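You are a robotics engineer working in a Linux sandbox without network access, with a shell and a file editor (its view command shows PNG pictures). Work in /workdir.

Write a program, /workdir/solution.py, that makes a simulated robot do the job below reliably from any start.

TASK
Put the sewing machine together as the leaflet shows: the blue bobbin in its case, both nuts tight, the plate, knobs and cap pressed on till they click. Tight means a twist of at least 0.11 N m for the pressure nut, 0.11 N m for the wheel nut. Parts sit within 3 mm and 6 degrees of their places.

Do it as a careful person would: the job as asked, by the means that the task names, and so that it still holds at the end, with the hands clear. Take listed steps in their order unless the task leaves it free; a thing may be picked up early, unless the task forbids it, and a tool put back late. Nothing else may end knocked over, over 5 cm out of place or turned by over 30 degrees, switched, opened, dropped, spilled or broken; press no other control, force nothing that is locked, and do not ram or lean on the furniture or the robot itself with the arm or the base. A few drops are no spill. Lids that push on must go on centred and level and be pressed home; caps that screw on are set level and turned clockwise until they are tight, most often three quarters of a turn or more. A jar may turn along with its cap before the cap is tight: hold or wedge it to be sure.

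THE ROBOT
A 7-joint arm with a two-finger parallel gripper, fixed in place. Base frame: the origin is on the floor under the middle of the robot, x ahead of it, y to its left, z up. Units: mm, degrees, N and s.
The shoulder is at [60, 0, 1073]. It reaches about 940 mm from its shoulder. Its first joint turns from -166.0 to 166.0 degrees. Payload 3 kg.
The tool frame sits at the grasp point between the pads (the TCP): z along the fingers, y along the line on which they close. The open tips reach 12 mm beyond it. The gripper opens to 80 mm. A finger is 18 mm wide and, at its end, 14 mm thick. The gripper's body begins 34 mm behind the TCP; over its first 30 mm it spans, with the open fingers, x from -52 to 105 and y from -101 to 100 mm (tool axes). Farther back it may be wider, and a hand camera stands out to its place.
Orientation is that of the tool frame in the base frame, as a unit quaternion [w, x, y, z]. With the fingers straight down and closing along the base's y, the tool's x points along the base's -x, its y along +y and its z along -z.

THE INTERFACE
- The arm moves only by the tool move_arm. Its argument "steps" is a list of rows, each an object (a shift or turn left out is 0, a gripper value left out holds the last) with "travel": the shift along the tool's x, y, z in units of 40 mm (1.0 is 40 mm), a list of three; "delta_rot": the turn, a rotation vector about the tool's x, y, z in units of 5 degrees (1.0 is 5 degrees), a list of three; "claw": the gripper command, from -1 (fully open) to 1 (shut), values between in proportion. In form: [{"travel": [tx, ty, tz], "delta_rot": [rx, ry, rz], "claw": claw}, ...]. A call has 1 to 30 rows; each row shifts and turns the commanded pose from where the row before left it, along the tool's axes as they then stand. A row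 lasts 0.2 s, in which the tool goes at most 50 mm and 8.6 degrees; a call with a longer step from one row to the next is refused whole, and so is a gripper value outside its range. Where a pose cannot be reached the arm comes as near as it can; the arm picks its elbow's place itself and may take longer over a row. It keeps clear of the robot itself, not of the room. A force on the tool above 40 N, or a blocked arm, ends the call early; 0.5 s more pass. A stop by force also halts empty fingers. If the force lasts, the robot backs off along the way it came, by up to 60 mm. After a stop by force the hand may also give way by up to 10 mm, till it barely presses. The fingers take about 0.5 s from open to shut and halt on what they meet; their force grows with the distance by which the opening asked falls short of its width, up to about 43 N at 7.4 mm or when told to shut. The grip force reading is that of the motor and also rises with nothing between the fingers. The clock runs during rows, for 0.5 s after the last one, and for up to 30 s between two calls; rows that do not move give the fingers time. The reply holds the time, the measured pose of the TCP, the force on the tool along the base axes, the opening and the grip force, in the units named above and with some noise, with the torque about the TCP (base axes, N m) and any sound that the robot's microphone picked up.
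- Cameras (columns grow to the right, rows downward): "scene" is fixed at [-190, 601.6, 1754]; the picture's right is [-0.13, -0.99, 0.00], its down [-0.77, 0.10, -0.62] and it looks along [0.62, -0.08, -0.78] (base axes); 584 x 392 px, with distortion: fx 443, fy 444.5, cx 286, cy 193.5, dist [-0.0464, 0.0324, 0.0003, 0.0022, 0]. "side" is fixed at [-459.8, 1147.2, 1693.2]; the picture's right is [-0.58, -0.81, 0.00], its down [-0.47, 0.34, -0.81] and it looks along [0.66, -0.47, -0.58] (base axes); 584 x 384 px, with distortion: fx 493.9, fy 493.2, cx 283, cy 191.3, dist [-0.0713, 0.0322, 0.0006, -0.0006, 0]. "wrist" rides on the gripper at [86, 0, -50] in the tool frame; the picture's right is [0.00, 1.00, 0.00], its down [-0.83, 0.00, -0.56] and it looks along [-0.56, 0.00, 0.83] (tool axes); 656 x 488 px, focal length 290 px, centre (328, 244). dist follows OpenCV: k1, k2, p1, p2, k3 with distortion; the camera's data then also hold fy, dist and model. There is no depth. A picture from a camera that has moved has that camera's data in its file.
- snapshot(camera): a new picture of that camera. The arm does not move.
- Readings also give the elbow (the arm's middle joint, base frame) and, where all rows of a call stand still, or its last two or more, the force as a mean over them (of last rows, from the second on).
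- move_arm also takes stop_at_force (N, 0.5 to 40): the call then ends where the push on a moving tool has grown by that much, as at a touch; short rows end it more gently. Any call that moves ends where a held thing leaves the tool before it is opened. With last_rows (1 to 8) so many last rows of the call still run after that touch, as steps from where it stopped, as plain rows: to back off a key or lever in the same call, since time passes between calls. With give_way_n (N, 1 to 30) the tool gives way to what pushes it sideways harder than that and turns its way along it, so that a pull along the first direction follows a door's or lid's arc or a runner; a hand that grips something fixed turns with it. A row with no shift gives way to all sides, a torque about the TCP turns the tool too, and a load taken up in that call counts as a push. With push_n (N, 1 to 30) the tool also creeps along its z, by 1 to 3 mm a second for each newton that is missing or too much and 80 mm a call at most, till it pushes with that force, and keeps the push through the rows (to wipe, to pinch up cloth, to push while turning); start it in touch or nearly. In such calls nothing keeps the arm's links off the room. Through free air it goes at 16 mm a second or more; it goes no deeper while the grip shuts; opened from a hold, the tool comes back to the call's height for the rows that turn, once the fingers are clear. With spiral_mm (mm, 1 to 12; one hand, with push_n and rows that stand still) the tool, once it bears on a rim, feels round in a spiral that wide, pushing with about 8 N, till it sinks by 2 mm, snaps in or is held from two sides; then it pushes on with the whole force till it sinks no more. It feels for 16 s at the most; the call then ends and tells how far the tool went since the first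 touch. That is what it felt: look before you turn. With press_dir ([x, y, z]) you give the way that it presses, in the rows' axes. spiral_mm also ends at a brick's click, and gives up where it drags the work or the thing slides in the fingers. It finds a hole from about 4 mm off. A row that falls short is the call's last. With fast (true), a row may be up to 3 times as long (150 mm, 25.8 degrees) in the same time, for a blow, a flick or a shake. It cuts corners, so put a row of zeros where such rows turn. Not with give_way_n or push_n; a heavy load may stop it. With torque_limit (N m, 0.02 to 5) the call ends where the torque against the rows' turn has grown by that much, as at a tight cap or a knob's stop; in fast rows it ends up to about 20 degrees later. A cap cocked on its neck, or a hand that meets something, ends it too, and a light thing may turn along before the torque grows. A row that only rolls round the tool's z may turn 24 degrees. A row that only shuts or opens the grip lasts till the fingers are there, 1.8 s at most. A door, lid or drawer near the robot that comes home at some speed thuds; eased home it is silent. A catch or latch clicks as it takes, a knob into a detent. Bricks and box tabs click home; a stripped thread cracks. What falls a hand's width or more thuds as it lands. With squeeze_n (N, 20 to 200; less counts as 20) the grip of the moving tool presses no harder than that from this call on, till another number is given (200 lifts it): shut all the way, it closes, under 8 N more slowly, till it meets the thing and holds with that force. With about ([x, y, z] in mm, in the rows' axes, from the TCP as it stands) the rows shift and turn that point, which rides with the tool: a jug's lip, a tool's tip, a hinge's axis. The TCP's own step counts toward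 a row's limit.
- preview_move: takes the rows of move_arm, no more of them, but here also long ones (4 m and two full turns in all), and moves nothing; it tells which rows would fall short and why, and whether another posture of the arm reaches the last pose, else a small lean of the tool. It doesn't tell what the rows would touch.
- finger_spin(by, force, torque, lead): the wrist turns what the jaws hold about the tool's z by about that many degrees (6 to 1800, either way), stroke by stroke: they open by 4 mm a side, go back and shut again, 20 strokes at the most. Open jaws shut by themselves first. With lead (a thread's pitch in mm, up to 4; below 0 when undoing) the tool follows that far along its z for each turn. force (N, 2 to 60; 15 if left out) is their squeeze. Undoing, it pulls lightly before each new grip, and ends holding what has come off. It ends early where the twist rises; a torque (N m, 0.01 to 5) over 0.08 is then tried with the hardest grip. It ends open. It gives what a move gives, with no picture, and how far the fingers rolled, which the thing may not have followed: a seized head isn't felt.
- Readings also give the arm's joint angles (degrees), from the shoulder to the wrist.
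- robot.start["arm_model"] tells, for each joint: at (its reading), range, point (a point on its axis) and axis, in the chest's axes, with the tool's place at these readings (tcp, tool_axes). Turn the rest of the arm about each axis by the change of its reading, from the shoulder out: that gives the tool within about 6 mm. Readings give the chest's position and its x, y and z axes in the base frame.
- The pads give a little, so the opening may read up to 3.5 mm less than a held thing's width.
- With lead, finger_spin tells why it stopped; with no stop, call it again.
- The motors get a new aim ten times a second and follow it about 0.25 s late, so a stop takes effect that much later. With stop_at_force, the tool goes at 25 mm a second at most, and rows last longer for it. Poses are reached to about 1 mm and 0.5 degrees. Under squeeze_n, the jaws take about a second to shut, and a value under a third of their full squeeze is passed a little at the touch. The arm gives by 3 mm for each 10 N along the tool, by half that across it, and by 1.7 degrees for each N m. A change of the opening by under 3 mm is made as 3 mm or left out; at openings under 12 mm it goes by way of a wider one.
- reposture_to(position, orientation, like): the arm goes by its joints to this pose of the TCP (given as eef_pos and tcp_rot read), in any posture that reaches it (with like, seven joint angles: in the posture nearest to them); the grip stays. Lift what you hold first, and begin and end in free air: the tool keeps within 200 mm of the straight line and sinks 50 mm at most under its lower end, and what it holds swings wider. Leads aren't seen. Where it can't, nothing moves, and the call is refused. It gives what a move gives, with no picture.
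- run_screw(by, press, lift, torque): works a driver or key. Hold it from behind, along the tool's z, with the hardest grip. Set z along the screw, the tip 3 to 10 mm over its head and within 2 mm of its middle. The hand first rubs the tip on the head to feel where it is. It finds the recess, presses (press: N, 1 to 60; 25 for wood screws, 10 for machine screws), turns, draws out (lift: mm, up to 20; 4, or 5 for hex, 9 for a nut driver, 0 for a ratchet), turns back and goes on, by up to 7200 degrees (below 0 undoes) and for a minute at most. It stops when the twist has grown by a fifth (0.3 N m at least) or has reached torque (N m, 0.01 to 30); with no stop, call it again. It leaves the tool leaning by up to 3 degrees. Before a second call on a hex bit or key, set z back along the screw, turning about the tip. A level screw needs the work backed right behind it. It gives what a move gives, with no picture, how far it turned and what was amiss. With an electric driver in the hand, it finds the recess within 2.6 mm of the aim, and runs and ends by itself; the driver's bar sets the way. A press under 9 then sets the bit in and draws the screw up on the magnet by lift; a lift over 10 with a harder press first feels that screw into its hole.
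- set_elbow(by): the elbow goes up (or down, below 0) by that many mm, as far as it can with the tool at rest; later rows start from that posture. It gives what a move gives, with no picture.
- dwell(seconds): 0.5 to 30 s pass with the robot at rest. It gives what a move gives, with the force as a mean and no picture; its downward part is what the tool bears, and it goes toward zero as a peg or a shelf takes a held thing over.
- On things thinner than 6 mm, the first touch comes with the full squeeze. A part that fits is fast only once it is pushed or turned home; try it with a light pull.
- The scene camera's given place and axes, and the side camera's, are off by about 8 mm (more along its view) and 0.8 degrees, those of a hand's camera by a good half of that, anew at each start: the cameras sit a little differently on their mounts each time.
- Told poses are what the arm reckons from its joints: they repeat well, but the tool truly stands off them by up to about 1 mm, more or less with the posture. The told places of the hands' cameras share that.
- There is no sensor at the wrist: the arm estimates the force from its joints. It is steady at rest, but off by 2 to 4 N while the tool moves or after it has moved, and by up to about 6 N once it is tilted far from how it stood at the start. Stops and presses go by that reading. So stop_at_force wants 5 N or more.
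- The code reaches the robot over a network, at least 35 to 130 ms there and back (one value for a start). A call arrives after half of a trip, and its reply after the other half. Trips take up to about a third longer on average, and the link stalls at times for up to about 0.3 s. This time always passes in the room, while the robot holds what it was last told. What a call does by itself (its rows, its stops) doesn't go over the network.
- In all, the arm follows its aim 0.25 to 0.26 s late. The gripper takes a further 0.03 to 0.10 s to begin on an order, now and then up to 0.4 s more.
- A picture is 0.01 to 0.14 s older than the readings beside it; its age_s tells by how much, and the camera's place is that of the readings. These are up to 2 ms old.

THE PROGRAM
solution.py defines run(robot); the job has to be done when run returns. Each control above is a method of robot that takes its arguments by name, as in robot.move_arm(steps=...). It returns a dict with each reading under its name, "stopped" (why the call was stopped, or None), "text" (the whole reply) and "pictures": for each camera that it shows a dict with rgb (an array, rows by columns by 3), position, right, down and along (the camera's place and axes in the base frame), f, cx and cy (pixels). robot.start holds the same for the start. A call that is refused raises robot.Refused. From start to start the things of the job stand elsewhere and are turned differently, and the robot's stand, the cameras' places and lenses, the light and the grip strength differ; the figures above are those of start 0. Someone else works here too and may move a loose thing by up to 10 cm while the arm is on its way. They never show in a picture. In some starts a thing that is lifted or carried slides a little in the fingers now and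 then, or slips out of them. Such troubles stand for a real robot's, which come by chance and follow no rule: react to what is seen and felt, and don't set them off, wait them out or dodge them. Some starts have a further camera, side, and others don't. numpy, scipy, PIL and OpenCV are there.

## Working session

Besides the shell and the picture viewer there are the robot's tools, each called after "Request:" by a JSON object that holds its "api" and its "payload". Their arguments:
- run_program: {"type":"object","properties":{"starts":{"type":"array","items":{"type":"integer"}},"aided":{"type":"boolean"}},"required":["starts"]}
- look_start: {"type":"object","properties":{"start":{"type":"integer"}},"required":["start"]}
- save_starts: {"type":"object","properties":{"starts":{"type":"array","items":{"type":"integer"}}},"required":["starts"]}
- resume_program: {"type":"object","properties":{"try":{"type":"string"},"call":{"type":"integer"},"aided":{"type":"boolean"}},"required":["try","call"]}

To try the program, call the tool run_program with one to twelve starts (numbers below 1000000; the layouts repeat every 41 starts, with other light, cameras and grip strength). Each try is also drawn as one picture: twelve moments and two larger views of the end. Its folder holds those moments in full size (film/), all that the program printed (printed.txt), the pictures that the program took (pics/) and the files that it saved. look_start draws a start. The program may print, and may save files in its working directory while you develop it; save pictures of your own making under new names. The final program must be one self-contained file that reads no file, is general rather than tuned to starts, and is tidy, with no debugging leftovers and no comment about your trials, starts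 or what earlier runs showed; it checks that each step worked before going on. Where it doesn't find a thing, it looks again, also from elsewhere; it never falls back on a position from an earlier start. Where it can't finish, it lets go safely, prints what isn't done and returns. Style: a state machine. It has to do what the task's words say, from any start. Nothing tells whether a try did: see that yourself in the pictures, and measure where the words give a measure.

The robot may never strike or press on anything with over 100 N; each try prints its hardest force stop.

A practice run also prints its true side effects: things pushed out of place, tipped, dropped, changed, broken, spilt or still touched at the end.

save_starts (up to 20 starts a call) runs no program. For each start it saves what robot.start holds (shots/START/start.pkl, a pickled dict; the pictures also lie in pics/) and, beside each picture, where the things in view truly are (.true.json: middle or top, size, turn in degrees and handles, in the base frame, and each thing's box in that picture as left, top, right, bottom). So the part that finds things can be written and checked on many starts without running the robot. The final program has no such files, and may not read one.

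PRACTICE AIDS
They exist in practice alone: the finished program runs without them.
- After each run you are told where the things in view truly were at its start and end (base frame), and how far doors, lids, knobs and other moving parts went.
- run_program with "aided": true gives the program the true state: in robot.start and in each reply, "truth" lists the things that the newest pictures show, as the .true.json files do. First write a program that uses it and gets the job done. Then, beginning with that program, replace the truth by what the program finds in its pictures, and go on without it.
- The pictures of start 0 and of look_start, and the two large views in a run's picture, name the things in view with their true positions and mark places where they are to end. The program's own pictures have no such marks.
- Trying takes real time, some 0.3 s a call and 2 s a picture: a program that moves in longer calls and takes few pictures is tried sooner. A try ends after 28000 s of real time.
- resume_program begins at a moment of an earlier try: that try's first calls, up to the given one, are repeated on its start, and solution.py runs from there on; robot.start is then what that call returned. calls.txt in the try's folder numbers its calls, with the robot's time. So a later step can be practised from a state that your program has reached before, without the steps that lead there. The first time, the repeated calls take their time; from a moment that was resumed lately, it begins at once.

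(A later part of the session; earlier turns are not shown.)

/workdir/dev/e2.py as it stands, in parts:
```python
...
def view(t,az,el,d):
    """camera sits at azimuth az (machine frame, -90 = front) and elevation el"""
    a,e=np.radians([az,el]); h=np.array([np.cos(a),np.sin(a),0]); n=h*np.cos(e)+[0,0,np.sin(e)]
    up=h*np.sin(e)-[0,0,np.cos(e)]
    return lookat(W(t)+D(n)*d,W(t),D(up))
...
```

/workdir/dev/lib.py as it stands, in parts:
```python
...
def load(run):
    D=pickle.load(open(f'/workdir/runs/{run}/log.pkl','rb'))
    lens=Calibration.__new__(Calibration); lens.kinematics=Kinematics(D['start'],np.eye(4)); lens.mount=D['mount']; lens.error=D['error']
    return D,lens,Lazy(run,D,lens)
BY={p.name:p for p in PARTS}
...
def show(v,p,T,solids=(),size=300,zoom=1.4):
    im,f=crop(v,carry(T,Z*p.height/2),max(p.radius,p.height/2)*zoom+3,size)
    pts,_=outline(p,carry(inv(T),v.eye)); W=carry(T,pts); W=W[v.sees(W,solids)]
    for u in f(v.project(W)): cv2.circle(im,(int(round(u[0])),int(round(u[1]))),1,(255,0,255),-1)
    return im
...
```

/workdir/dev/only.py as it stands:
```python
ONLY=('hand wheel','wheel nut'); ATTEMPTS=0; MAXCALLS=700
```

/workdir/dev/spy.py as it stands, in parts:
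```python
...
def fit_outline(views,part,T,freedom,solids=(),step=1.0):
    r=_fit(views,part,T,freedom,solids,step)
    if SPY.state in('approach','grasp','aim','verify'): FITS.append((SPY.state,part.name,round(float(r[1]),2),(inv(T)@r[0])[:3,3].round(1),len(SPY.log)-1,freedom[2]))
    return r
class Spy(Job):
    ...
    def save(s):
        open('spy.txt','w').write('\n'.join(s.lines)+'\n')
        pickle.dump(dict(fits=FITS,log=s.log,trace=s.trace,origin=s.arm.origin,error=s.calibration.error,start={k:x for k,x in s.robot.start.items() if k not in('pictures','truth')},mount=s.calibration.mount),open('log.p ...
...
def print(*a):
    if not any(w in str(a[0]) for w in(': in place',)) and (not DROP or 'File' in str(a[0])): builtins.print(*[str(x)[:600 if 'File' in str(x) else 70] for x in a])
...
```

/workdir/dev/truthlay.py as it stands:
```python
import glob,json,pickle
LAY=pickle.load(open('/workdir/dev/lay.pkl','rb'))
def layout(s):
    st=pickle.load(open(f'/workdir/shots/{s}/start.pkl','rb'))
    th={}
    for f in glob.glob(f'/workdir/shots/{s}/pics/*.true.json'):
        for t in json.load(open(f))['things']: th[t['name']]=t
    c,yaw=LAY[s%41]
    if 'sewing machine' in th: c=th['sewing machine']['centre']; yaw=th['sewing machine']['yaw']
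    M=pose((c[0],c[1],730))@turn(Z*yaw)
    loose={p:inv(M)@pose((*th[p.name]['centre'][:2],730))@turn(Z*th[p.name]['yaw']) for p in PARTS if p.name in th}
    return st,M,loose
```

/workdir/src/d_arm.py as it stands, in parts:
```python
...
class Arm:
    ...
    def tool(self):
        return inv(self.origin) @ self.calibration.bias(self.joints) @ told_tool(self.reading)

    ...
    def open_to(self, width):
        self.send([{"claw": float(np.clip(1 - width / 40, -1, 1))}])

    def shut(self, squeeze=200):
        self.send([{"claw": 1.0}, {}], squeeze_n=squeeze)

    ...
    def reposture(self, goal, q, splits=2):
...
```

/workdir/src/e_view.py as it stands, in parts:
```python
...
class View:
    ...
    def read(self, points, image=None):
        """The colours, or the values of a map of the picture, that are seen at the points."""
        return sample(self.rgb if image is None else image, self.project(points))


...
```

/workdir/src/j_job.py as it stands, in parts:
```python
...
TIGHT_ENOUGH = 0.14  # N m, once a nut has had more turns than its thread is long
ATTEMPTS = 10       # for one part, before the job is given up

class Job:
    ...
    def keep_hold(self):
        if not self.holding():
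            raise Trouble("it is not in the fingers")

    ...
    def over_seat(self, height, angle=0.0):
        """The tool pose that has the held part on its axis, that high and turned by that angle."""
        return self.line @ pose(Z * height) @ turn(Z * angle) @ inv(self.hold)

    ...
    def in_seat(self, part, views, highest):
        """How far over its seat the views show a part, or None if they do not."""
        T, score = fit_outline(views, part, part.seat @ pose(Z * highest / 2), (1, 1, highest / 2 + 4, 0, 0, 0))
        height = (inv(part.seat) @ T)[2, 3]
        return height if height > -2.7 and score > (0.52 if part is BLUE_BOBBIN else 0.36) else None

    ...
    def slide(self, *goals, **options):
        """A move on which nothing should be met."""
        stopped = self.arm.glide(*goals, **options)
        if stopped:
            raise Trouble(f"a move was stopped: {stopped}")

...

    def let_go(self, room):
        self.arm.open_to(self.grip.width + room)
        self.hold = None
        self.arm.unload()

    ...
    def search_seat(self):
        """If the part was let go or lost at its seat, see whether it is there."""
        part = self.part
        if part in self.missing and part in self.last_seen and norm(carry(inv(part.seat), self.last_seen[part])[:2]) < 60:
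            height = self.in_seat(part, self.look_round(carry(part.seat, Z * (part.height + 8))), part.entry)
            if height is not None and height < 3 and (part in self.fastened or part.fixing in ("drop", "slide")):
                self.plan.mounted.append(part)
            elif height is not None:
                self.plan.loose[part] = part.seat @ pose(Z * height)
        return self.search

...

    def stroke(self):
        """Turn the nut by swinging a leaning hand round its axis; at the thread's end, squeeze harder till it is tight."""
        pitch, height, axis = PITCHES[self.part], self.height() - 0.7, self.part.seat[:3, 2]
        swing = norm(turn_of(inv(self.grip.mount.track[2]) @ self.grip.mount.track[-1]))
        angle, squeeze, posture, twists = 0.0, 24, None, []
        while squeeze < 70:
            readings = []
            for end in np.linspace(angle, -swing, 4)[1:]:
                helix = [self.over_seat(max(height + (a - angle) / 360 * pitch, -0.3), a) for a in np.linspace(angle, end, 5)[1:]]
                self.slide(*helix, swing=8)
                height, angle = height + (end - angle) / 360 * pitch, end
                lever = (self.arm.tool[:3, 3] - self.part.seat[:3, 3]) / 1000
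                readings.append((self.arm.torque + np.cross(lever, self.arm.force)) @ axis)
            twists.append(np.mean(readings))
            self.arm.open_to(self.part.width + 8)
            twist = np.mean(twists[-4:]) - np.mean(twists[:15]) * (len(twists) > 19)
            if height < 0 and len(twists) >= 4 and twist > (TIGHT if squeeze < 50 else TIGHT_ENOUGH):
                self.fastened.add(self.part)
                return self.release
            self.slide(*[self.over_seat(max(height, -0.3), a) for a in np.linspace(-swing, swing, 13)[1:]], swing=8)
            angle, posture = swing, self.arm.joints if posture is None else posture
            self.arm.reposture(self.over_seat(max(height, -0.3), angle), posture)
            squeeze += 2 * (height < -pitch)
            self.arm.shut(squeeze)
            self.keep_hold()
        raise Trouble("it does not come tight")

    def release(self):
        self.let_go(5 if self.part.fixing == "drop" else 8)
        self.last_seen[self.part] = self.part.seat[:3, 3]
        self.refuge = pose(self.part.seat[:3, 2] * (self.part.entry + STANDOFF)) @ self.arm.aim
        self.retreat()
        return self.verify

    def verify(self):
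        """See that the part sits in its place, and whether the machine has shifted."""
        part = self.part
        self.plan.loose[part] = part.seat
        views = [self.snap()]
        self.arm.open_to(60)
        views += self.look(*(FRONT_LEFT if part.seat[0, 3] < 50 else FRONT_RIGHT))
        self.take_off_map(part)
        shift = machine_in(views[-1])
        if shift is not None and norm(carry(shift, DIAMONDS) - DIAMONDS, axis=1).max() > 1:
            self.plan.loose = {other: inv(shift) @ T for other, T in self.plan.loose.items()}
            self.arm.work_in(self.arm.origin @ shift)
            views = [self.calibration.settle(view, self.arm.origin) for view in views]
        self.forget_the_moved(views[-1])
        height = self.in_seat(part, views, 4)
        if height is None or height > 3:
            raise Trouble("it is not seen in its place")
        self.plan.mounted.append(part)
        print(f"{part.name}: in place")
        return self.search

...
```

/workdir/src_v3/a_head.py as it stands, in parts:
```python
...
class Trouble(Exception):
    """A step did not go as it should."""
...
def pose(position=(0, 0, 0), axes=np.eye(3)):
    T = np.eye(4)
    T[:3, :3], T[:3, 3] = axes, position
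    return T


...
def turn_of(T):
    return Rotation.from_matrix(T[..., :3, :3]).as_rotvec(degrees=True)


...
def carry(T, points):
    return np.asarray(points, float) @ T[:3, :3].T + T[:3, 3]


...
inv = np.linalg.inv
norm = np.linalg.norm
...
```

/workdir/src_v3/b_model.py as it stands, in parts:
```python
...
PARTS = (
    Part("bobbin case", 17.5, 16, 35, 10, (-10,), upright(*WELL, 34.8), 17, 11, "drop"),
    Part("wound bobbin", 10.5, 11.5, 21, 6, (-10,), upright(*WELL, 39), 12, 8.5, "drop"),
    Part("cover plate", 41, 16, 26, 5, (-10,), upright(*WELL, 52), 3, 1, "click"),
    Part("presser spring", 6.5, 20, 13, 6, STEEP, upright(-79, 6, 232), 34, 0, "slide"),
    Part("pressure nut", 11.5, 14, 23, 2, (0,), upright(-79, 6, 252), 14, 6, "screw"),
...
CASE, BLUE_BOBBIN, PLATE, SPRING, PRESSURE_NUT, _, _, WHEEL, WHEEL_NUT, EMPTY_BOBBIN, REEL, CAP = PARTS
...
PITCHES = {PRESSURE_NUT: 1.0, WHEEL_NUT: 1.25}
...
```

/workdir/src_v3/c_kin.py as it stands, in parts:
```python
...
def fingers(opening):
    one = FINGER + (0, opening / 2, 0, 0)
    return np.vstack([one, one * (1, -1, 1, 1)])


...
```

```bash
cd /workdir; python3 - <<'E'
import re
p='src/j_job.py'; s=open(p).read()
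a=s.index('    def stroke(self):'); b=s.index('    def release(self):')
s=s[:a]+'''    def stroke(self):
        """Turn the nut by swinging a leaning hand round it: lightly down the thread, then with a firm grip.

        The motion itself shows in the torque reading, so each firm stroke is weighed against one with open fingers.
        """
        reach = norm(turn_of(inv(self.grip.mount.track[2]) @ self.grip.mount.track[-1]))
        top, step = self.height() - 0.7, reach / 180 * PITCHES[self.part]
        self.swing(top, 0, reach)
        posture, twists = self.arm.joints, []

        def again(height, squeeze=None):
            self.arm.reposture(self.over_seat(height, reach), posture)
            if squeeze:
                self.arm.shut(squeeze)
                self.keep_hold()
            return self.swing(height, reach, reach)

        for height in np.arange(top - step / 2, 0, -step):
            again(height, squeeze=24)
        for _ in range(24):
            twists.append(again(0, squeeze=36) - again(0))
            if len(twists) >= 4 and np.mean(twists[-4:]) > TIGHT_ENOUGH:
                self.slide(*[self.over_seat(0, angle) for angle in np.linspace(reach, 0, 7)[1:]])
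                self.fastened.add(self.part)
                return self.release
        raise Trouble("it does not come tight")

'''+s[b:]
s=s.replace('''    def let_go(self, room):''','''    def swing(self, height, start, reach):
        """Follow a nut's thread from the angle `start` to -reach, then open and swing back to +reach; the torque met."""
        seat, torques, angles = self.part.seat, [], np.linspace(start, -reach, 13)[1:]
        heights = np.maximum(height - (start - angles) / 360 * PITCHES[self.part], -0.3)
        for leg in np.split(np.array([self.over_seat(*station) for station in zip(heights, angles)]), 3):
            self.slide(*leg, swing=8)
            lever = (self.arm.tool[:3, 3] - seat[:3, 3]) / 1000
            torques.append((self.arm.torque + np.cross(lever, self.arm.force)) @ seat[:3, 2])
        self.arm.open_to(self.part.width + 8)
        self.slide(*[self.over_seat(heights[-1], angle) for angle in np.linspace(-reach, reach, 13)[1:]], swing=8)
        return np.mean(torques)

    def let_go(self, room):''')
open(p,'w').write(s)
E
cat dev/v2.py; cat src/g_outline.py src/f_machine.py
```

```text
exec(open('/workdir/dev/lib_v3.py').read())
import collections; S=collections.defaultdict(list)
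for run in sys.argv[1:]:
    D,lens,V=load(run); N=[l['name'] for l in D['log']]
    for p in PARTS:
        ks=[k for k,n in enumerate(N) if n=='verify '+p.name][-2:]
        if len(ks)<2: continue
        fr=(1,1,6,0,0,0); T0=p.seat@pose(Z*2); a,b=V[ks[0]],V[ks[1]]
        one=[fit_outline(v,p,T0,fr) for v in([a],[b],[a,b])]
        emp=[V[k] for k in range(ks[0]) if norm(D['log'][k]['pic']['position']-D['log'][ks[1]]['pic']['position'])<15][-1:]
        e=fit_outline(emp,p,T0,fr)[1] if emp else np.nan
        S[p.name].append([*(s for _,s in one),e,(inv(p.seat)@one[2][0])[2,3],likeness([a,b],p,p.seat,[]),likeness(emp,p,p.seat,[])])
for n,x in S.items(): x=np.array(x); print(f'{n:15s} min near/far/both',np.nanmin(x[:,:3],0),'empty max %.2f'%np.nanmax(x[:,3]),'dz',x[:,4].round(1),'like %.2f empty %.2f'%(x[:,5].min(),x[:,6].max()))

# ---------------------------------------------------------------- fitting a part's outline

# Circles as radius, height and the side from which they are seen; then the flank's radius and heights.
RINGS = {
    "bobbin case": ([(17.2, 15.7, "all"), (12.8, 16, "all"), (17.4, 1.5, "near")], (17.5, 2, 15)),
    "wound bobbin": ([(10.5, 11.4, "all"), (3, 11.5, "all"), (9.8, 0.8, "near")], (9.8, 1, 8)),
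    "presser spring": ([(6.4, 19.2, "far"), (6.4, 0.8, "near")], (6.4, 1, 19)),
    "pressure nut": ([(11.4, 13.1, "far"), (10.6, 14, "near"), (3.3, 13.3, "all"), (11.4, 1, "near")], (11.4, 1, 13)),
    "stitch knob": ([(18.8, 20.2, "all"), (17.2, 22, "all")], (18.8, 1, 20)),
    "tension knob": ([(13.8, 18.2, "all"), (12.2, 20, "all")], (13.8, 1, 18)),
    "hand wheel": ([(43, 14, "all"), (16.2, 35.5, "all"), (6.3, 35.5, "all")], (16.2, 16, 35)),
    "wheel nut": ([(15.8, 15.2, "all"), (14, 17, "all")], (15.8, 1, 15)),
    "empty bobbin": ([(10.5, 11.4, "all"), (3, 11.5, "all"), (10.5, 0.3, "near")], None),
    "thread reel": ([(15.5, 43.8, "all"), (3.3, 44, "all"), (14.4, 2, "near")], (14.4, 3, 38)),
    "reel cap": ([(12.9, 13.2, "all"), (11.2, 15, "all"), (12.9, 0.5, "near")], (12.9, 1, 13)),
}
# The circles of those parts whose underside looks different, with heights as when upside down.
UNDERSIDES = {
    "bobbin case": [(17.4, 16, "all"), (17.4, 0.5, "near")],
    "pressure nut": [(11.4, 14, "all"), (3.3, 14, "all"), (11.4, 1, "near")],
    "stitch knob": [(18.8, 22, "all"), (4.3, 22, "all"), (18.8, 2, "near")],
    "tension knob": [(13.8, 20, "all"), (4.3, 20, "all"), (13.8, 2, "near")],
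    "hand wheel": [(52, 33, "all"), (43, 34, "all"), (6.3, 36, "all")],
    "wheel nut": [(15.8, 17, "all"), (6.3, 17, "all"), (15.8, 2, "near")],
    "reel cap": [(12.9, 15, "all"), (3.3, 15, "all"), (12.9, 2, "near")],
}


def outline(part, eye):
    """Points on the edges that an eye sees of a part, and the edges' directions, all in the part's frame."""
    if part is PLATE:
        t = np.linspace(-0.85, 0.85, 14)
        runs = [(lattice(30 * t, (-28, 28), (2.5,)), X), (lattice((-30, 30), 28 * t, (2.5,)), Y),
                (lattice((-4.5, 4.5), 13 * t[::2], (16,)), Y), (lattice(4.5 * t[::4], (-13, 13), (16,)), X)]
    else:
        rings, flank = RINGS[part.name]
        if eye[2] < part.height / 2:
            rings = [(radius, part.height - z, side) for radius, z, side in UNDERSIDES.get(part.name, rings)]
        runs = []
        for radius, z, side in rings:
            angle = np.linspace(0, 2 * np.pi, int(20 + 2.5 * radius), endpoint=False)
            out = np.column_stack([np.cos(angle), np.sin(angle), 0 * angle])
            facing = out @ eye - radius
            out = out[{"all": np.full(len(out), True), "near": facing > 10, "far": facing < 20}[side]]
            runs.append((out * radius + Z * z, np.cross(Z, out)))
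        away = norm(eye[:2])
        if flank and away > 2.5 * flank[0]:
            for side in (-1, 1):
                out = carry(turn(Z * side * np.degrees(np.arccos(flank[0] / away))), eye * (1, 1, 0)) / away
                runs.append((out * flank[0] + lattice((0,), (0,), np.arange(flank[1], flank[2], 2.0)), Z))
    return np.vstack([points for points, _ in runs]), np.vstack([points * 0 + along for points, along in runs])


def edge_scores(view, points, directions, frames):
    """For each frame, how well edges in the picture run along the outline, from 0 to 1."""
    axes, places = frames[:, :3, :3].transpose(0, 2, 1), frames[:, None, :3, 3]
    pixels = view.project(points @ axes + places)
    tx, ty = np.moveaxis(unit(view.project((points + directions * 0.2) @ axes + places) - pixels + 1e-9), -1, 0)
    xx, xy, yy = np.moveaxis(sample(view.slopes, pixels), -1, 0)
    along = tx * tx * xx + 2 * tx * ty * xy + ty * ty * yy
    across = np.sqrt(np.maximum(xx + yy - 3 * along, 0))
    return (across / (across + 14)).mean(1)


def sights(views, part, T, solids):
    """Each view that shows enough of a part at T, with the points and directions of the outline that it shows."""
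    for view in views:
        points, directions = outline(part, carry(inv(T), view.eye))
        seen = view.sees(carry(T, points), solids)
        if seen.sum() >= 12:
            yield view, points[seen], directions[seen]


def fit_outline(views, part, T, freedom, solids=(), step=1.0):
    """The pose near T at which a part's outline fits the views best, and how well: NaN if it is hidden.

    `freedom` tells how far to search along and about the part's x, y and z.
    """
    def changed(changes):
        frames = np.tile(np.eye(4), (len(changes), 1, 1))
        frames[:, :3, 3] = changes[:, :3] + part.middle
        frames[:, :3, :3] = Rotation.from_rotvec(changes[:, 3:], degrees=True).as_matrix()
        return T @ frames @ pose(-part.middle)

    freedom = np.array(freedom, float)
    steps = np.where(freedom > 0, step * np.repeat((1, 50 / max(part.radius, 14)), 3), 0)
    spans = [np.arange(-(far // by), far // by + 1) * by if by else (0.0,) for far, by in zip(freedom, steps)]
    best, found, score = np.zeros(6), T, np.nan
    for _ in range(4):
        changes = best + lattice(*spans)
        frames = changed(changes)
        scores, weight = np.zeros(len(frames)), 0
        for view, points, directions in sights(views, part, found, solids):
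            chunks = np.array_split(frames, len(frames) // 2000 + 1)
            scores += len(points) * np.concatenate([edge_scores(view, points, directions, chunk) for chunk in chunks])
            weight += len(points)
        if not weight:
            break
        best, found, score = changes[scores.argmax()], frames[scores.argmax()], scores.max() / weight
        steps = steps / 2.5
        spans = [np.arange(-2, 3) * by if by else (0.0,) for by in steps]
    return found, score


def level_freedom(part, T, reach, spin=8):
    """The freedom of a part that rests at T to slide on what it rests on."""
    if slant_of(T) == 90:
        return 0, reach, reach, spin, 0, 0
    return reach, reach, 0, 0, 0, spin * (part is PLATE)

# ---------------------------------------------------------------- finding the machine

TABLE_HEIGHT = 730.0
FELT = np.array([24, 0, 227.7])
DIAMONDS = lattice(-107.4 + 15.2 * np.arange(19), (-67, 67), (55.2,))
PAD_CORNERS = lattice((9,), (-49.2, 49.2), (9.45,))
GOLD_SPOTS = lattice(np.linspace(-100, 165, 12), (-70, 70), (55,))
BLACK_SPOTS = np.vstack([lattice(np.linspace(-175, 175, 9), (-45, 45), (55,)),
                         lattice((-80, -10, 50, 90, 140), (0,), (195,)), lattice((-180, -135), (-75, 75), (55,))])
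WOOD_SPOTS = np.vstack([lattice(np.linspace(-190, 190, 10), (-96, 96), (27,)),
                        lattice((-201, 201), (-70, -25, 25, 70), (27,))])
TABLE_SPOTS = np.vstack([lattice(np.linspace(-200, 200, 9), (-125, 125), (0,)),
                         lattice((-230, 230), (-80, -25, 25, 80), (0,))])


def felt_places(view, z):
    """The red patches of about the size of the felt under the reel pin."""
    r, g, b = np.moveaxis(cv2.GaussianBlur(view.rgb, (0, 0), 0.8), 2, 0)
    red = (r - g > 0.13 * r + 6) & (b > 0.8 * g) & (r > b + 8)
    count, _, stats, middles = cv2.connectedComponentsWithStats(red.astype(np.uint8))
    for k in range(1, count):
        place = view.on_level(middles[k], z)
        if place is not None and stats[k, 4] >= 6:
            if 12 < max(stats[k, 2:4]) * norm(place - view.eye) / view.focal[0] < 60:
                yield place


def spot_machine(view, shoulder):
    """How well a view (in the base frame) shows the machine with its front to the robot, and its rough pose."""
    r, g, b = np.moveaxis(cv2.GaussianBlur(view.rgb, (0, 0), 1), 2, 0)
    light = (r + g + b) / 3 + 12
    looks = ((GOLD_SPOTS, ((r + g) / 2 - b) / light * 4 * (r > 0.98 * g)),
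             (BLACK_SPOTS, (105 - light) / 35 * (np.abs(g - r) < 14)),
             (WOOD_SPOTS, (r - g) / light * 7), (TABLE_SPOTS, (g - r) / light * 9 * (light > 60)))
    looks = [(spots, np.clip(image, 0, 1)) for spots, image in looks]
    turns = np.array([turn(Z * yaw) @ pose(-FELT) for yaw in range(-180, 180, 2)])
    best = 0.0, None
    for felt in felt_places(view, TABLE_HEIGHT + FELT[2]):
        frames = pose(felt) @ turns
        score = (((shoulder - frames[:, :3, 3]) * frames[:, :3, 1]).sum(1) < -250).astype(float)
        for spots, image in looks:
            points = spots @ frames[:, :3, :3].transpose(0, 2, 1) + frames[:, None, :3, 3]
            score *= (view.read(points, image).mean(1) + 0.03) ** 0.25
        if score.max() > best[0]:
            best = score.max(), frames[score.argmax()]
    return best


def diamonds_in(view, lost):
    """Which gold diamonds a view shows, and at which pixels, if the machine is lost "far", "near" or not at all."""
    grid = level_grid(-160, 220, -120, 120, 55.2, 0.5)
    stamp = level_grid(-7, 7, -6, 6, 0, 0.5)
    stamp = cv2.GaussianBlur((np.abs(stamp) @ (1 / 5.5, 1 / 4, 0) < 1).astype(np.float32), (0, 0), 1.6)
    match = cv2.matchTemplate(view.read(grid, view.rgb[..., 0] - view.rgb[..., 2]), stamp, cv2.TM_CCOEFF_NORMED)
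    corner = grid[12, 14]
    cells = (DIAMONDS - corner)[:, :2] * 2
    if lost:
        felts = [place for place in felt_places(view, FELT[2]) if norm(place - FELT) < 35]
        felt = min(felts, key=lambda place: norm(place - FELT), default=FELT) if lost == "far" else FELT
        turned = np.array([carry(turn(Z * yaw), DIAMONDS - FELT) + felt for yaw in np.arange(-5, 5.1, 0.25)])
        shifts = lattice(np.arange(-6, 6.1), np.arange(-10, 10.1), (0,))
        guesses = ((turned[:, None] + shifts[None, :, None] - corner)[..., :2] * 2).reshape(-1, len(DIAMONDS), 2)
        cells = guesses[(sample(np.maximum(match, 0), guesses) ** 3).sum(1).argmax()]
    found, places = [], []
    for k, (i, j) in enumerate(np.round(cells).astype(int)):
        patch = match[max(j - 6, 0):j + 7, max(i - 6, 0):i + 7]
        if patch.shape != (13, 13):
            continue
        v, u = np.unravel_index(patch.argmax(), patch.shape)
        if patch[v, u] > 0.8 and 0 < u < 12 and 0 < v < 12:
            cell = i + u - 6 + summit(*patch[v, u - 1:u + 2]), j + v - 6 + summit(*patch[v - 1:v + 2, u]), 0
            place = corner + np.array(cell) / 2
            if view.shows(place + lattice((-7, 7), (-6, 6), (0,))).all():
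                found.append(k)
                places.append(place)
    return np.array(found, int), view.project(np.reshape(places, (-1, 3)))


def pad_corners_in(views):
    """The pixels at which the views show the outer corners of the open fingers' dark pads."""
    run = np.arange(-5, 5.01, 0.1)
    corners = []
    for corner in PAD_CORNERS:
        outward = Y * np.sign(corner[1])
        for way, aside, offsets in ((outward, Z, np.arange(-11, -4.0)), (Z, outward, np.arange(-6, -2.0))):
            points = corner + run[:, None] * way + offsets[:, None, None] * aside
            light = np.median([view.read(carry(view.tool, points)) for view in views], 0).mean((0, 2))
            rise = np.gradient(light)
            weight = np.maximum(rise - rise.max() / 2, 0)
            corner = corner + way * (weight @ run) / (weight.sum() + 1e-9)
        corners.append(corner)
    return views[0].project(carry(views[0].tool, corners))


def calibrate(views, calibration, origin):
    """Fit the calibration, and the machine's pose that it gives, to the diamonds and the open fingers."""
    def assume(x):
        calibration.error, frame = x[4:], origin @ pose(x[:3]) @ turn(Z * x[3])
        for view in views:
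            calibration.settle(view, frame)
        return frame

    def misfit(x):
        assume(x)
        misses = [view.project(DIAMONDS[which]) - pixels for view, which, pixels in seen]
        if corners is not None:
            misses += 10 * [views[0].project(carry(views[0].tool, PAD_CORNERS)) - corners]
        return np.concatenate([np.concatenate(misses).ravel(), x[4:] / calibration.SPREAD * 0.6])

    x = np.concatenate([np.zeros(4), calibration.error])
    for lost in ("far", None):
        assume(x)
        seen = [sight for sight in ((view, *diamonds_in(view, lost)) for view in views) if len(sight[1]) >= 5]
        if len(seen) <= len(views) // 2:
            raise Trouble("the pattern on the machine's bed is not seen")
        corners = None if lost or len(seen) < 3 else pad_corners_in(views)
        fit = least_squares(misfit, x, loss="soft_l1", f_scale=0.3)
        x = fit.x
    if np.quantile(np.abs(fit.fun), 0.8) > 0.6:
        raise Trouble("the pictures of the machine do not agree")
    return assume(x)


def machine_in(view):
    """The machine's pose by one view, in the frame in which it was last at the origin; None if it is not there."""
    which, pixels = diamonds_in(view, lost="near")
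    if len(which) < 10:
        return None

    def frame(x):
        return pose((x[0], x[1], 0)) @ turn(Z * x[2])

    fit = least_squares(lambda x: (view.project(carry(frame(x), DIAMONDS[which])) - pixels).ravel(), np.zeros(3),
                        loss="soft_l1", f_scale=0.3)
    return frame(fit.x) if np.quantile(np.abs(fit.fun), 0.8) < 0.7 else None
```

```bash
cd /workdir; grep -h "verify hand wheel\|search_seat hand wheel" runs/029_*/spy.txt runs/030_*/spy.txt runs/027_*/spy.txt runs/026_*/spy.txt 2>/dev/null; cat > dev/v3.py <<'E'
exec(open('/workdir/dev/lib.py').read())
ims=[]
for run in sys.argv[1:]:
    D,lens,V=load(run); N=[l['name'] for l in D['log']]
    p=WHEEL
    ks=[k for k,n in enumerate(N) if n=='verify '+p.name][:2]
    fr=(1,1,6,0,0,0); T0=p.seat@pose(Z*2); a,b=V[ks[0]],V[ks[1]]
    one=[fit_outline(v,p,T0,fr) for v in([a],[b],[a,b])]
    print(run,[((inv(p.seat)@T)[2,3].round(1),round(s,2)) for T,s in one])
    ims+=[show(a,p,p.seat@pose(Z*-.7),size=400,zoom=1.1),show(b,p,p.seat@pose(Z*-.7),size=400,zoom=1.1)]
from PIL import Image
Image.fromarray(np.vstack([np.hstack(ims[i:i+4]) for i in range(0,len(ims)-3,4)])).save('/tmp/o.png')
E
python3 dev/v3.py 030_start8 030_start16 030_start18 030_start19 030_start20 030_start21
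```

```text
#317 verify hand wheel [-0.76  0.18 -0.27] 0.48 2v true [-0.07 -0.17  0.15] 90
#285 verify hand wheel [-1.16 -1.46 -1.9 ] 0.45 2v true [-0.25 -0.3  -0.62] 90
#274 verify hand wheel [-1.   -0.24 -0.24] 0.46 2v true [ 0.05 -0.85 -0.68] 90
#304 verify hand wheel [ 0.9   0.78 -0.54] 0.48 2v true [-0.17 -0.2   0.75] 90
#289 verify hand wheel [-0.84  0.52 -2.86] 0.51 2v true [-0.29 -0.29 -0.6 ] 90
#301 search_seat hand wheel [-1.67 -0.06 -0.5 ] 0.38 3v true [-0.29 -0.29 -0.6 ] 90
#299 verify hand wheel [-0.76  0.64 -2.4 ] 0.50 2v true [-0.02 -0.55 -0.49] 90
#340 verify hand wheel [-0.6   0.76 -1.24] 0.50 2v true [-0.35  0.2  -0.6 ] 90
#291 verify hand wheel [-0.63  1.13 -0.4 ] 0.51 2v true [-0.54  0.85  0.28] 90
#291 verify hand wheel [-0.18 -0.18 -0.78] 0.45 2v true [-0.64  0.62  0.73] 90
#311 verify hand wheel [-1.16 -0.9  -2.74] 0.47 2v true [-0.02  0.39 -0.88] 90
#322 search_seat hand wheel [-0.76 -0.22  0.66] 0.39 3v true [-0.02  0.39 -0.88] 90
#315 verify hand wheel [-0.84  0.   -0.9 ] 0.48 2v true [ 0.84 -0.28  0.2 ] 90
030_start8 [(np.float64(-0.4), np.float64(0.67)), (np.float64(-1.2), np.float64(0.34)), (np.float64(-0.9), np.float64(0.48))]
030_start16 [(np.float64(0.1), np.float64(0.69)), (np.float64(-2.0), np.float64(0.38)), (np.float64(-2.4), np.float64(0.5))]
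030_start18 [(np.float64(0.6), np.float64(0.72)), (np.float64(-2.9), np.float64(0.37)), (np.float64(-1.2), np.float64(0.5))]
030_start19 [(np.float64(1.3), np.float64(0.74)), (np.float64(-2.6), np.float64(0.4)), (np.float64(-0.4), np.float64(0.51))]
030_start20 [(np.float64(1.3), np.float64(0.63)), (np.float64(-2.8), np.float64(0.37)), (np.float64(-0.8), np.float64(0.45))]
030_start21 [(np.float64(-1.0), np.float64(0.64)), (np.float64(-2.6), np.float64(0.37)), (np.float64(-2.7), np.float64(0.47))]
```

View /tmp/o.png

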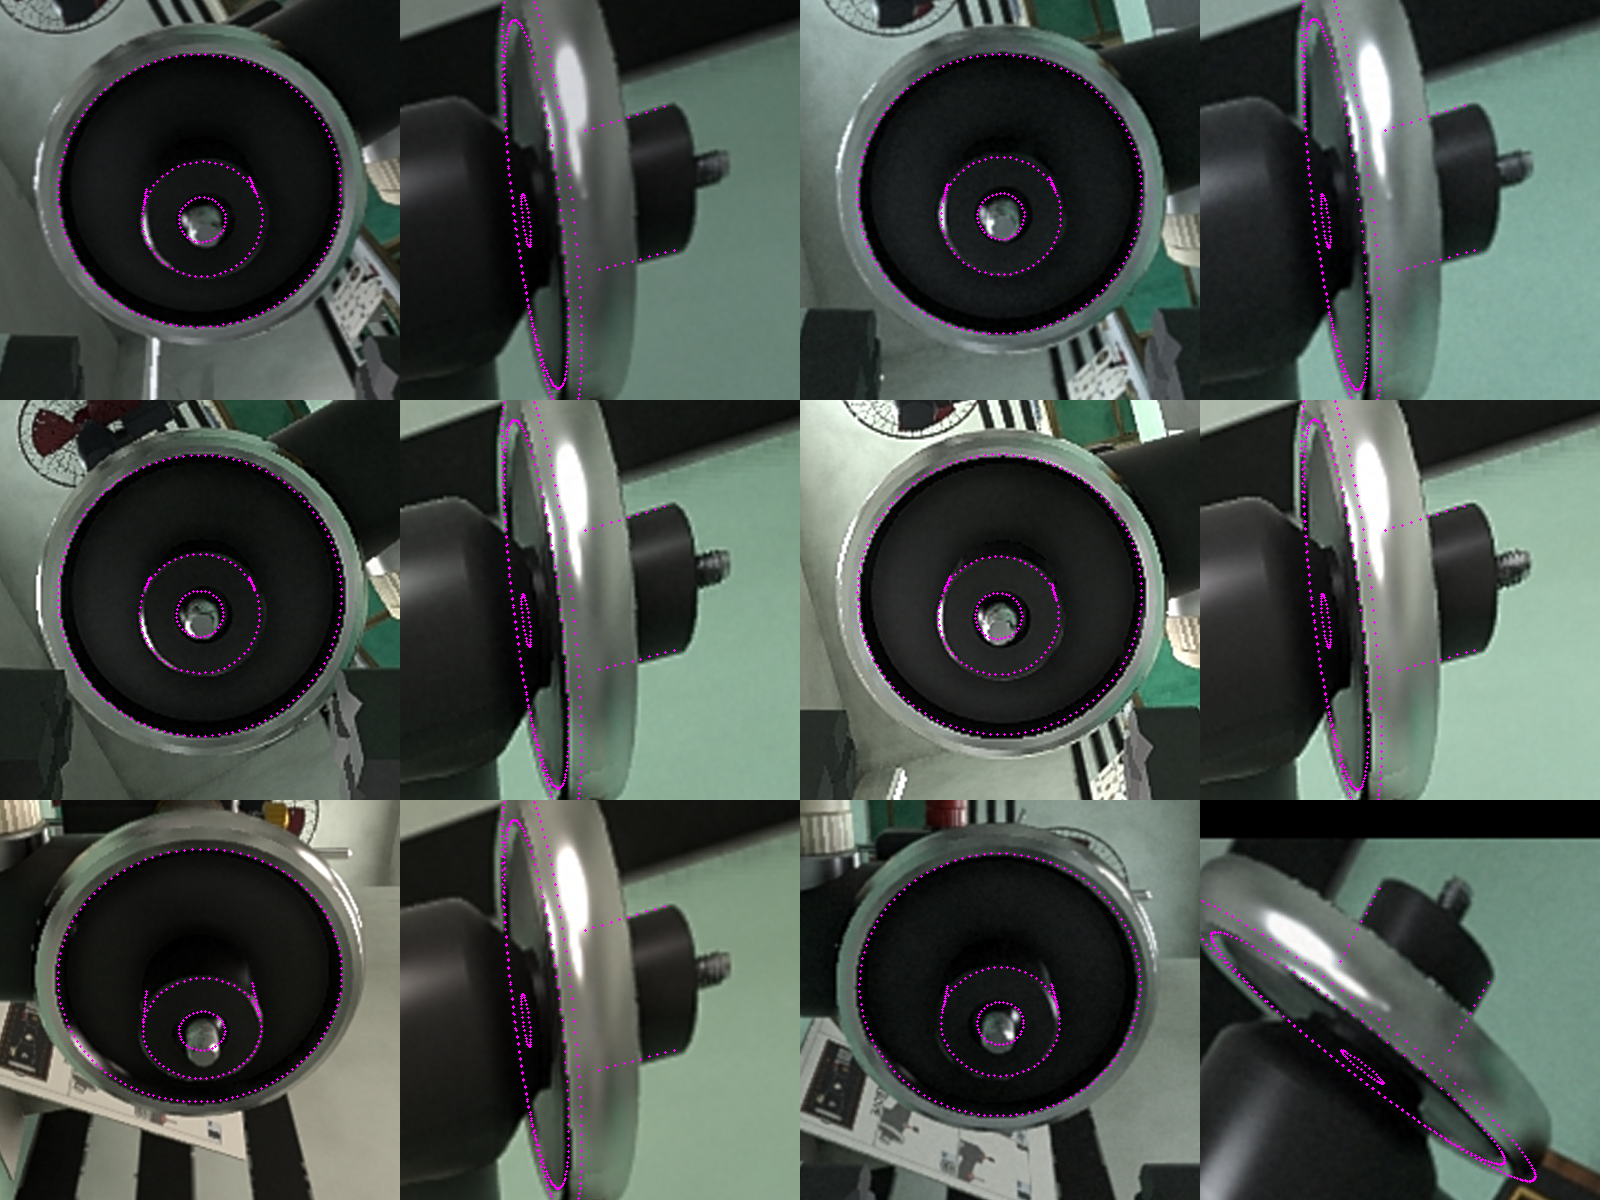

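```bash
cd /workdir; cat > dev/v2.py <<'E'
exec(open('/workdir/dev/lib.py').read())
import collections; S=collections.defaultdict(list)
for run in sys.argv[1:]:
    D,lens,V=load(run); N=[l['name'] for l in D['log']]
    for p in PARTS:
        ks=[k for k,n in enumerate(N) if n=='verify '+p.name][-2:]
        if len(ks)<2: continue
        fr=(1,1,6,0,0,0); T0=p.seat@pose(Z*2); a,b=V[ks[0]],V[ks[1]]
        face=[v for v in (a,b) if carry(inv(p.seat),v.eye)[2]>p.height]
        one=[fit_outline(v,p,T0,fr) for v in([a],[b],face)]
        emp=[V[k] for k in range(ks[0]) if norm(D['log'][k]['pic']['position']-D['log'][ks[1]]['pic']['position'])<15][-1:]
        e=fit_outline(emp,p,T0,fr)[1] if emp else np.nan
        aim=[k for k,n in enumerate(N) if n=='aim '+p.name][-1:]
        S[p.name].append([*(s for _,s in one),e,(inv(p.seat)@one[2][0])[2,3],len(face)])
for n,x in S.items(): x=np.array(x); print(f'{n:15s} min near/far/both',np.nanmin(x[:,:3],0),'empty max %.2f'%np.nanmax(x[:,3]),'dz',x[:,4].round(1),x[:,5].mean())
E
python3 dev/v2.py 030_start8 030_start16 030_start18 030_start19 030_start20 030_start21
```

```text
bobbin case     min near/far/both [0.45 0.53 0.48] empty max 0.37 dz [ 0.2  0.2  0.   0.2 -0.7  0.3] 2.0
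wound bobbin    min near/far/both [0.61 0.72 0.66] empty max 0.48 dz [-0.2  0.4 -0.3 -0.3 -0.7  0.1] 2.0
cover plate     min near/far/both [0.68 0.72 0.69] empty max 0.33 dz [-0.4  0.1 -0.3 -0.1 -1.   0.2] 2.0
presser spring  min near/far/both [0.46 0.44 0.45] empty max 0.17 dz [-0.4  0.4  0.2  0.3  0.2  0. ] 2.0
pressure nut    min near/far/both [0.52 0.55 0.53] empty max 0.22 dz [-0.3 -0.3  0.2  0.  -0.8 -0.5] 2.0
stitch knob     min near/far/both [0.67 0.68 0.67] empty max 0.13 dz [1.7 1.5 1.2 1.7 2.3 1.8] 2.0
tension knob    min near/far/both [0.56 0.55 0.55] empty max 0.24 dz [0.3 0.5 0.4 0.6 0.6 0.4] 2.0
hand wheel      min near/far/both [0.63 0.34 0.63] empty max 0.14 dz [-0.4  0.1  0.6  1.3  1.3 -1. ] 1.0
wheel nut       min near/far/both [0.6  0.34 0.6 ] empty max 0.22 dz [-0.2  1.4  1.9  2.2  0.3 -0.2] 1.0
empty bobbin    min near/far/both [0.48 0.51 0.48] empty max 0.30 dz [-0.1 -0.3  0.3  0.1 -0.1  0. ] 2.0
thread reel     min near/far/both [0.55 0.63 0.58] empty max 0.25 dz [0.8 0.2 0.7 0.4 0.  0.8] 2.0
reel cap        min near/far/both [0.39 0.44 0.45] empty max 0.23 dz [1.1 1.3 1.7 1.4 1.  1.4] 2.0
```

```bash
cd /workdir; grep -h "verify stitch\|verify wheel nut\|verify reel cap" runs/029_*/spy.txt runs/030_*/spy.txt | sort -k3,3 | cut -c1-100
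```

```text
#1038 verify reel cap [-0.3   0.06  1.16] 0.41 2v true [-0.11  0.28  0.73] 0
#421 verify reel cap [-0.1   0.24  1.4 ] 0.49 2v true [-0.17 -0.43  0.55] 0
#454 verify reel cap [-0.03 -0.22  1.4 ] 0.48 2v true [-0.43 -0.04  0.78] 0
#570 verify reel cap [-0.3 -0.4  1. ] 0.49 2v true [ 0.46 -0.31  0.16] 0
#624 verify reel cap [-0.16  0.3   1.4 ] 0.45 2v true [-0.23  0.04  0.85] 0
#711 verify reel cap [-0.22 -0.6   1.44] 0.51 2v true [ 0.02 -0.9   0.26] 0
#737 verify reel cap [ 0.18 -0.1   1.24] 0.55 2v true [0.55 0.09 0.51] 0
#775 verify reel cap [-0.21 -0.16  1.7 ] 0.53 2v true [-0.87 -0.31  0.45] 0
#788 verify reel cap [0.24 0.46 1.3 ] 0.49 2v true [-0.19  0.35  0.78] 0
#860 verify reel cap [ 0.   -0.24  1.06] 0.48 2v true [ 1.19 -0.07  0.63] 0
#931 verify reel cap [-0.3   0.63  1.06] 0.45 2v true [ 0.65 -0.35  1.64] 0
#215 verify stitch knob [0.73 0.   1.42] 0.68 2v true [0.05 0.4  0.47] 90
#216 verify stitch knob [0.37 0.46 1.77] 0.67 2v true [-0.02  0.52  0.41] 90
#220 verify stitch knob [-0.66  0.06  1.9 ] 0.63 2v true [-0.07  0.34  0.36] 90
#220 verify stitch knob [0.57 0.66 1.66] 0.67 2v true [0.84 0.28 0.26] 90
#222 verify stitch knob [-0.7   0.16  1.84] 0.66 2v true [-0.25  0.36 -0.42] 90
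#225 verify stitch knob [-0.1   0.03  1.69] 0.69 2v true [-0.54  0.16  1.45] 90
#226 verify stitch knob [-0.4  -0.16  2.1 ] 0.68 2v true [-0.29  0.29 -0.34] 90
#227 verify stitch knob [-0.02  0.14  2.32] 0.68 2v true [-0.64 -0.17  1.07] 90
#236 verify stitch knob [ 0.7  -0.7   1.49] 0.67 2v true [-0.17 -0.16  0.19] 90
#239 verify stitch knob [0.53 0.46 1.53] 0.69 2v true [-0.02  0.13 -0.27] 90
#271 verify stitch knob [0.31 0.54 1.15] 0.69 2v true [-0.35  1.03  0.82] 90
#328 verify wheel nut [-0.54  0.16  0.62] 0.52 2v true [-0.25 -0.31 -0.45] 90
#333 verify wheel nut [-0.1   0.84  1.  ] 0.54 2v true [-0.64  0.68  0.9 ] 90
#363 verify wheel nut [-0.6   0.14  0.14] 0.50 2v true [-0.02  0.33 -0.71] 90
#535 verify wheel nut [-0.16  0.06  0.4 ] 0.54 2v true [ 0.05 -0.17  0.2 ] 90
#620 verify wheel nut [-0.14  0.4   0.9 ] 0.56 2v true [-0.54  0.13 -0.25] 90
#644 verify wheel nut [-0.66 -0.24  1.13] 0.54 2v true [-0.29 -0.32 -0.43] 90
#685 verify wheel nut [-0.1   0.34  0.36] 0.54 2v true [-0.35  0.18 -0.43] 90
#698 verify wheel nut [-0.44 -0.66  0.68] 0.51 2v true [-0.02 -0.58 -0.19] 90
#738 verify wheel nut [-0.3   0.06  1.14] 0.49 2v true [-0.07 -0.15  0.32] 90
#738 verify wheel nut [0.56 0.4  0.94] 0.53 2v true [-0.17  0.58  0.21] 90
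#838 verify wheel nut [-1.08  0.16  0.64] 0.45 2v true [ 0.84 -0.27  0.37] 90
```

```bash
cd /workdir; grep -h "\(hold\|SLID\) \(stitch\|wheel nut\|reel cap\)" runs/029_*/spy.txt runs/030_*/spy.txt | sort -k2,2 | cut -c1-100; cat > dev/v3.py <<'E'
exec(open('/workdir/dev/lib.py').read())
ims=[]
for run in sys.argv[2:]:
    D,lens,V=load(run); N=[l['name'] for l in D['log']]
    p=BY[sys.argv[1]]
    ks=[k for k,n in enumerate(N) if n=='verify '+p.name][:2]
    a,b=V[ks[0]],V[ks[1]]
    ims+=[show(a,p,p.seat,size=400,zoom=1.3),show(b,p,p.seat,size=400,zoom=1.3)]
from PIL import Image
Image.fromarray(np.vstack([np.hstack(ims[i:i+4]) for i in range(0,len(ims)-3,4)])).save('/tmp/o.png')
E
python3 dev/v3.py "stitch knob" 030_start8 030_start20
```

```text
   SLID reel cap t5 est [-0.   0.  -1.8] -0.0 true [ 0.19  0.23 -2.57] 0
   hold reel cap t5 est [ 0.   -0.   -0.67] -0.0 true [-0.15  0.41 -0.52] 0
   hold reel cap t5 est [-0.    0.   -0.72] -0.0 true [-0.21  0.11 -0.67] 0
   hold reel cap t5 est [0. 0. 0.] 0.0 true [ 0.47 -0.48  0.48] 0
   hold reel cap t6 est [ 0.    0.   -0.08] -0.0 true [ 0.93 -0.82 -0.14] 0
   hold reel cap t6 est [ 0.    0.   -0.84] 0.0 true [ 0.73  0.19 -1.04] 0
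   hold reel cap t6 est [ 0.   -0.    0.29] -0.0 true [-0.91  0.16  0.15] 0
   hold reel cap t6 est [-0.   -0.   -0.12] 0.0 true [0.71 0.21 0.34] 0
   hold reel cap t7 est [ 0.   -0.   -0.12] -0.0 true [-0.16  0.8  -0.79] 0
   hold reel cap t7 est [ 0.   -0.   -0.48] 0.0 true [ 0.84 -0.26 -0.45] 0
   hold reel cap t7 est [ 0. -0.  0.] 0.0 true [ 0.51 -0.33 -0.75] 0
   SLID stitch knob t9 est [-2.6  -0.   -1.34] 3.0 true [-2.19 -0.38 -1.27] 88
   hold stitch knob t10 est [0. 0. 0.] 0.0 true [ 0.87 -0.55 -0.56] 90
   hold stitch knob t11 est [0. 0. 0.] 0.0 true [ 0.14 -0.32 -1.91] 90
   hold stitch knob t7 est [-0.  0.  0.] -0.0 true [1.12 0.21 0.1 ] 90
   hold stitch knob t7 est [-0.  0.  0.] 0.0 true [ 0.54  0.15 -0.23] 90
   hold stitch knob t7 est [-0.  0.  0.] 0.0 true [ 1.07 -1.28 -0.59] 90
   hold stitch knob t7 est [-0.  0.  0.] 0.0 true [-0.09  1.    0.1 ] 90
   hold stitch knob t7 est [0. 0. 0.] 0.0 true [ 0.53 -1.29  0.  ] 90
   hold stitch knob t7 est [0. 0. 0.] 0.0 true [-0.16 -0.05 -0.07] 90
   hold stitch knob t7 est [0. 0. 0.] 0.0 true [-0.45 -0.32  0.56] 90
   hold stitch knob t8 est [-0.  0.  0.] -0.0 true [ 0.39 -0.18 -0.68] 90
   hold wheel nut t10 est [ 0.  0. -0.] 0.0 true [ 0.82 -0.83 -0.59] 90
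   hold wheel nut t6 est [-0.  0.  0.] 0.0 true [ 0.41 -0.37 -0.34] 90
   hold wheel nut t6 est [-0.  0.  0.] 0.0 true [-0.61  0.64  0.29] 90
   hold wheel nut t6 est [0. 0. 0.] 0.0 true [0.07 0.64 0.1 ] 90
   hold wheel nut t7 est [ 0.  0. -0.] 0.0 true [-0.73  0.27 -1.22] 90
   hold wheel nut t7 est [-0.  0.  0.] 0.0 true [-0.16 -0.32 -0.18] 90
   hold wheel nut t7 est [-0.  0.  0.] 0.0 true [-0.63  0.2  -0.52] 90
   hold wheel nut t7 est [-0.  0.  0.] 0.0 true [-1.1  -0.05 -0.47] 90
   hold wheel nut t7 est [0. 0. 0.] 0.0 true [ 0.21 -0.98 -0.79] 90
   hold wheel nut t9 est [-0.  0.  0.] -0.0 true [ 0.48 -0.18 -0.6 ] 89
   hold wheel nut t9 est [0. 0. 0.] 0.0 true [-0.32  0.25 -0.53] 90
```

View /tmp/o.png

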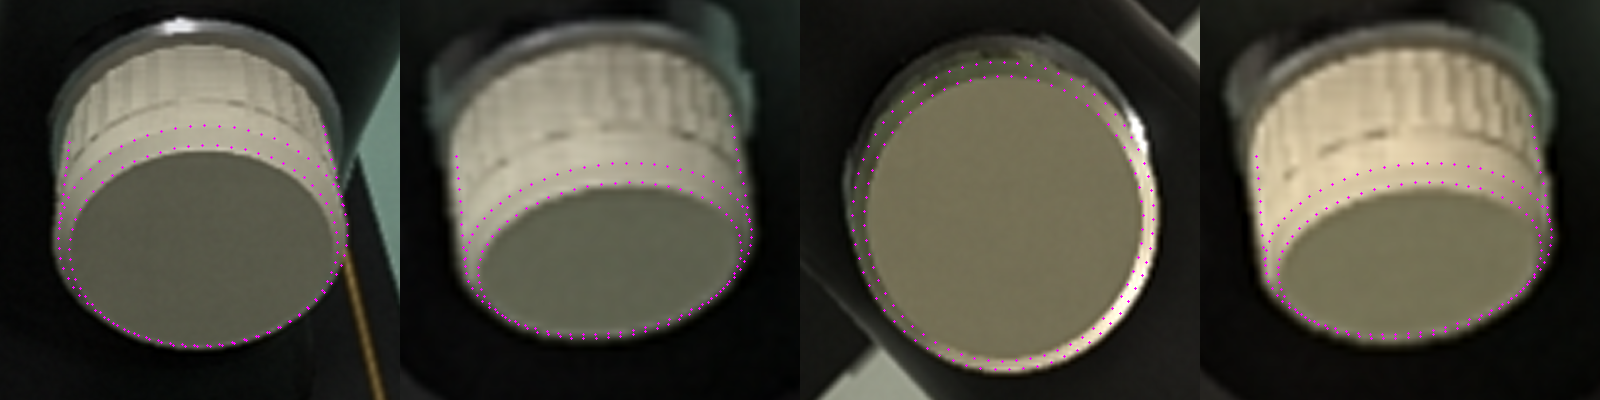

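```bash
cd /workdir; python3 - <<'E'
p='src/j_job.py'; s=open(p).read()
s=s.replace('''        """How far over its seat the views show a part, or None if they do not."""
''','''        """How far over its seat the views that face a part show it, or None if they do not."""
        views = [view for view in views if carry(inv(part.seat), view.eye)[2] > part.height]
''')
s=s.replace("if height is not None and height < 3 and (","if height is not None and height < SEATED and (")
s=s.replace("if height is None or height > 3:","if height is None or height > SEATED:")
s=s.replace("ATTEMPTS = 10 ","SEATED = 3.5        # mm over its seat that a picture may show a part which is felt to be home\nATTEMPTS = 10 ")
open(p,'w').write(s)
E
cat > dev/s1.py <<'E'
exec(open('/workdir/dev/lib.py').read())
D=pickle.load(open(f'/workdir/runs/{sys.argv[1]}/log.pkl','rb')); O=D['origin']; part=BY[sys.argv[2] if len(sys.argv)>2 else 'wheel nut']
rows=[];cur=[]
for c,state,name,n,k,steps,d in D['trace']:
    if state=='stroke':
        w,x,y,z=d['tcp_rot']; T=inv(O)@pose(d['eef_pos'],Rotation.from_quat([x,y,z,w]).as_matrix()); F=np.array(d['ft_force'])@O[:3,:3]; M=np.array(d['ft_torque'])@O[:3,:3]
        L=inv(part.seat)@T; tw=(M+np.cross((T[:3,3]-part.seat[:3,3])/1000,F))@part.seat[:3,2]
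        if n=='reposture_to': rows.append(cur); cur=[]
        cur.append((tw,d['grip_width'],d['gripper_force'],L[2,3],steps))
rows.append(cur)
print(len(rows),'strokes')
for i,r in enumerate(rows):
    m=[x for x in r if x[4]==4 or (x[4]==8 )][:3]
    if i%6==1 or i>len(rows)-16: print(i,'%.2f'%np.mean([x[0] for x in m]),'w',m[0][1],m[0][2],'z%.1f'%m[0][3],[x[4] for x in r])
E
sh dev/mk.sh dev/spy.py dev/only.py
```

```text
(no output)
```

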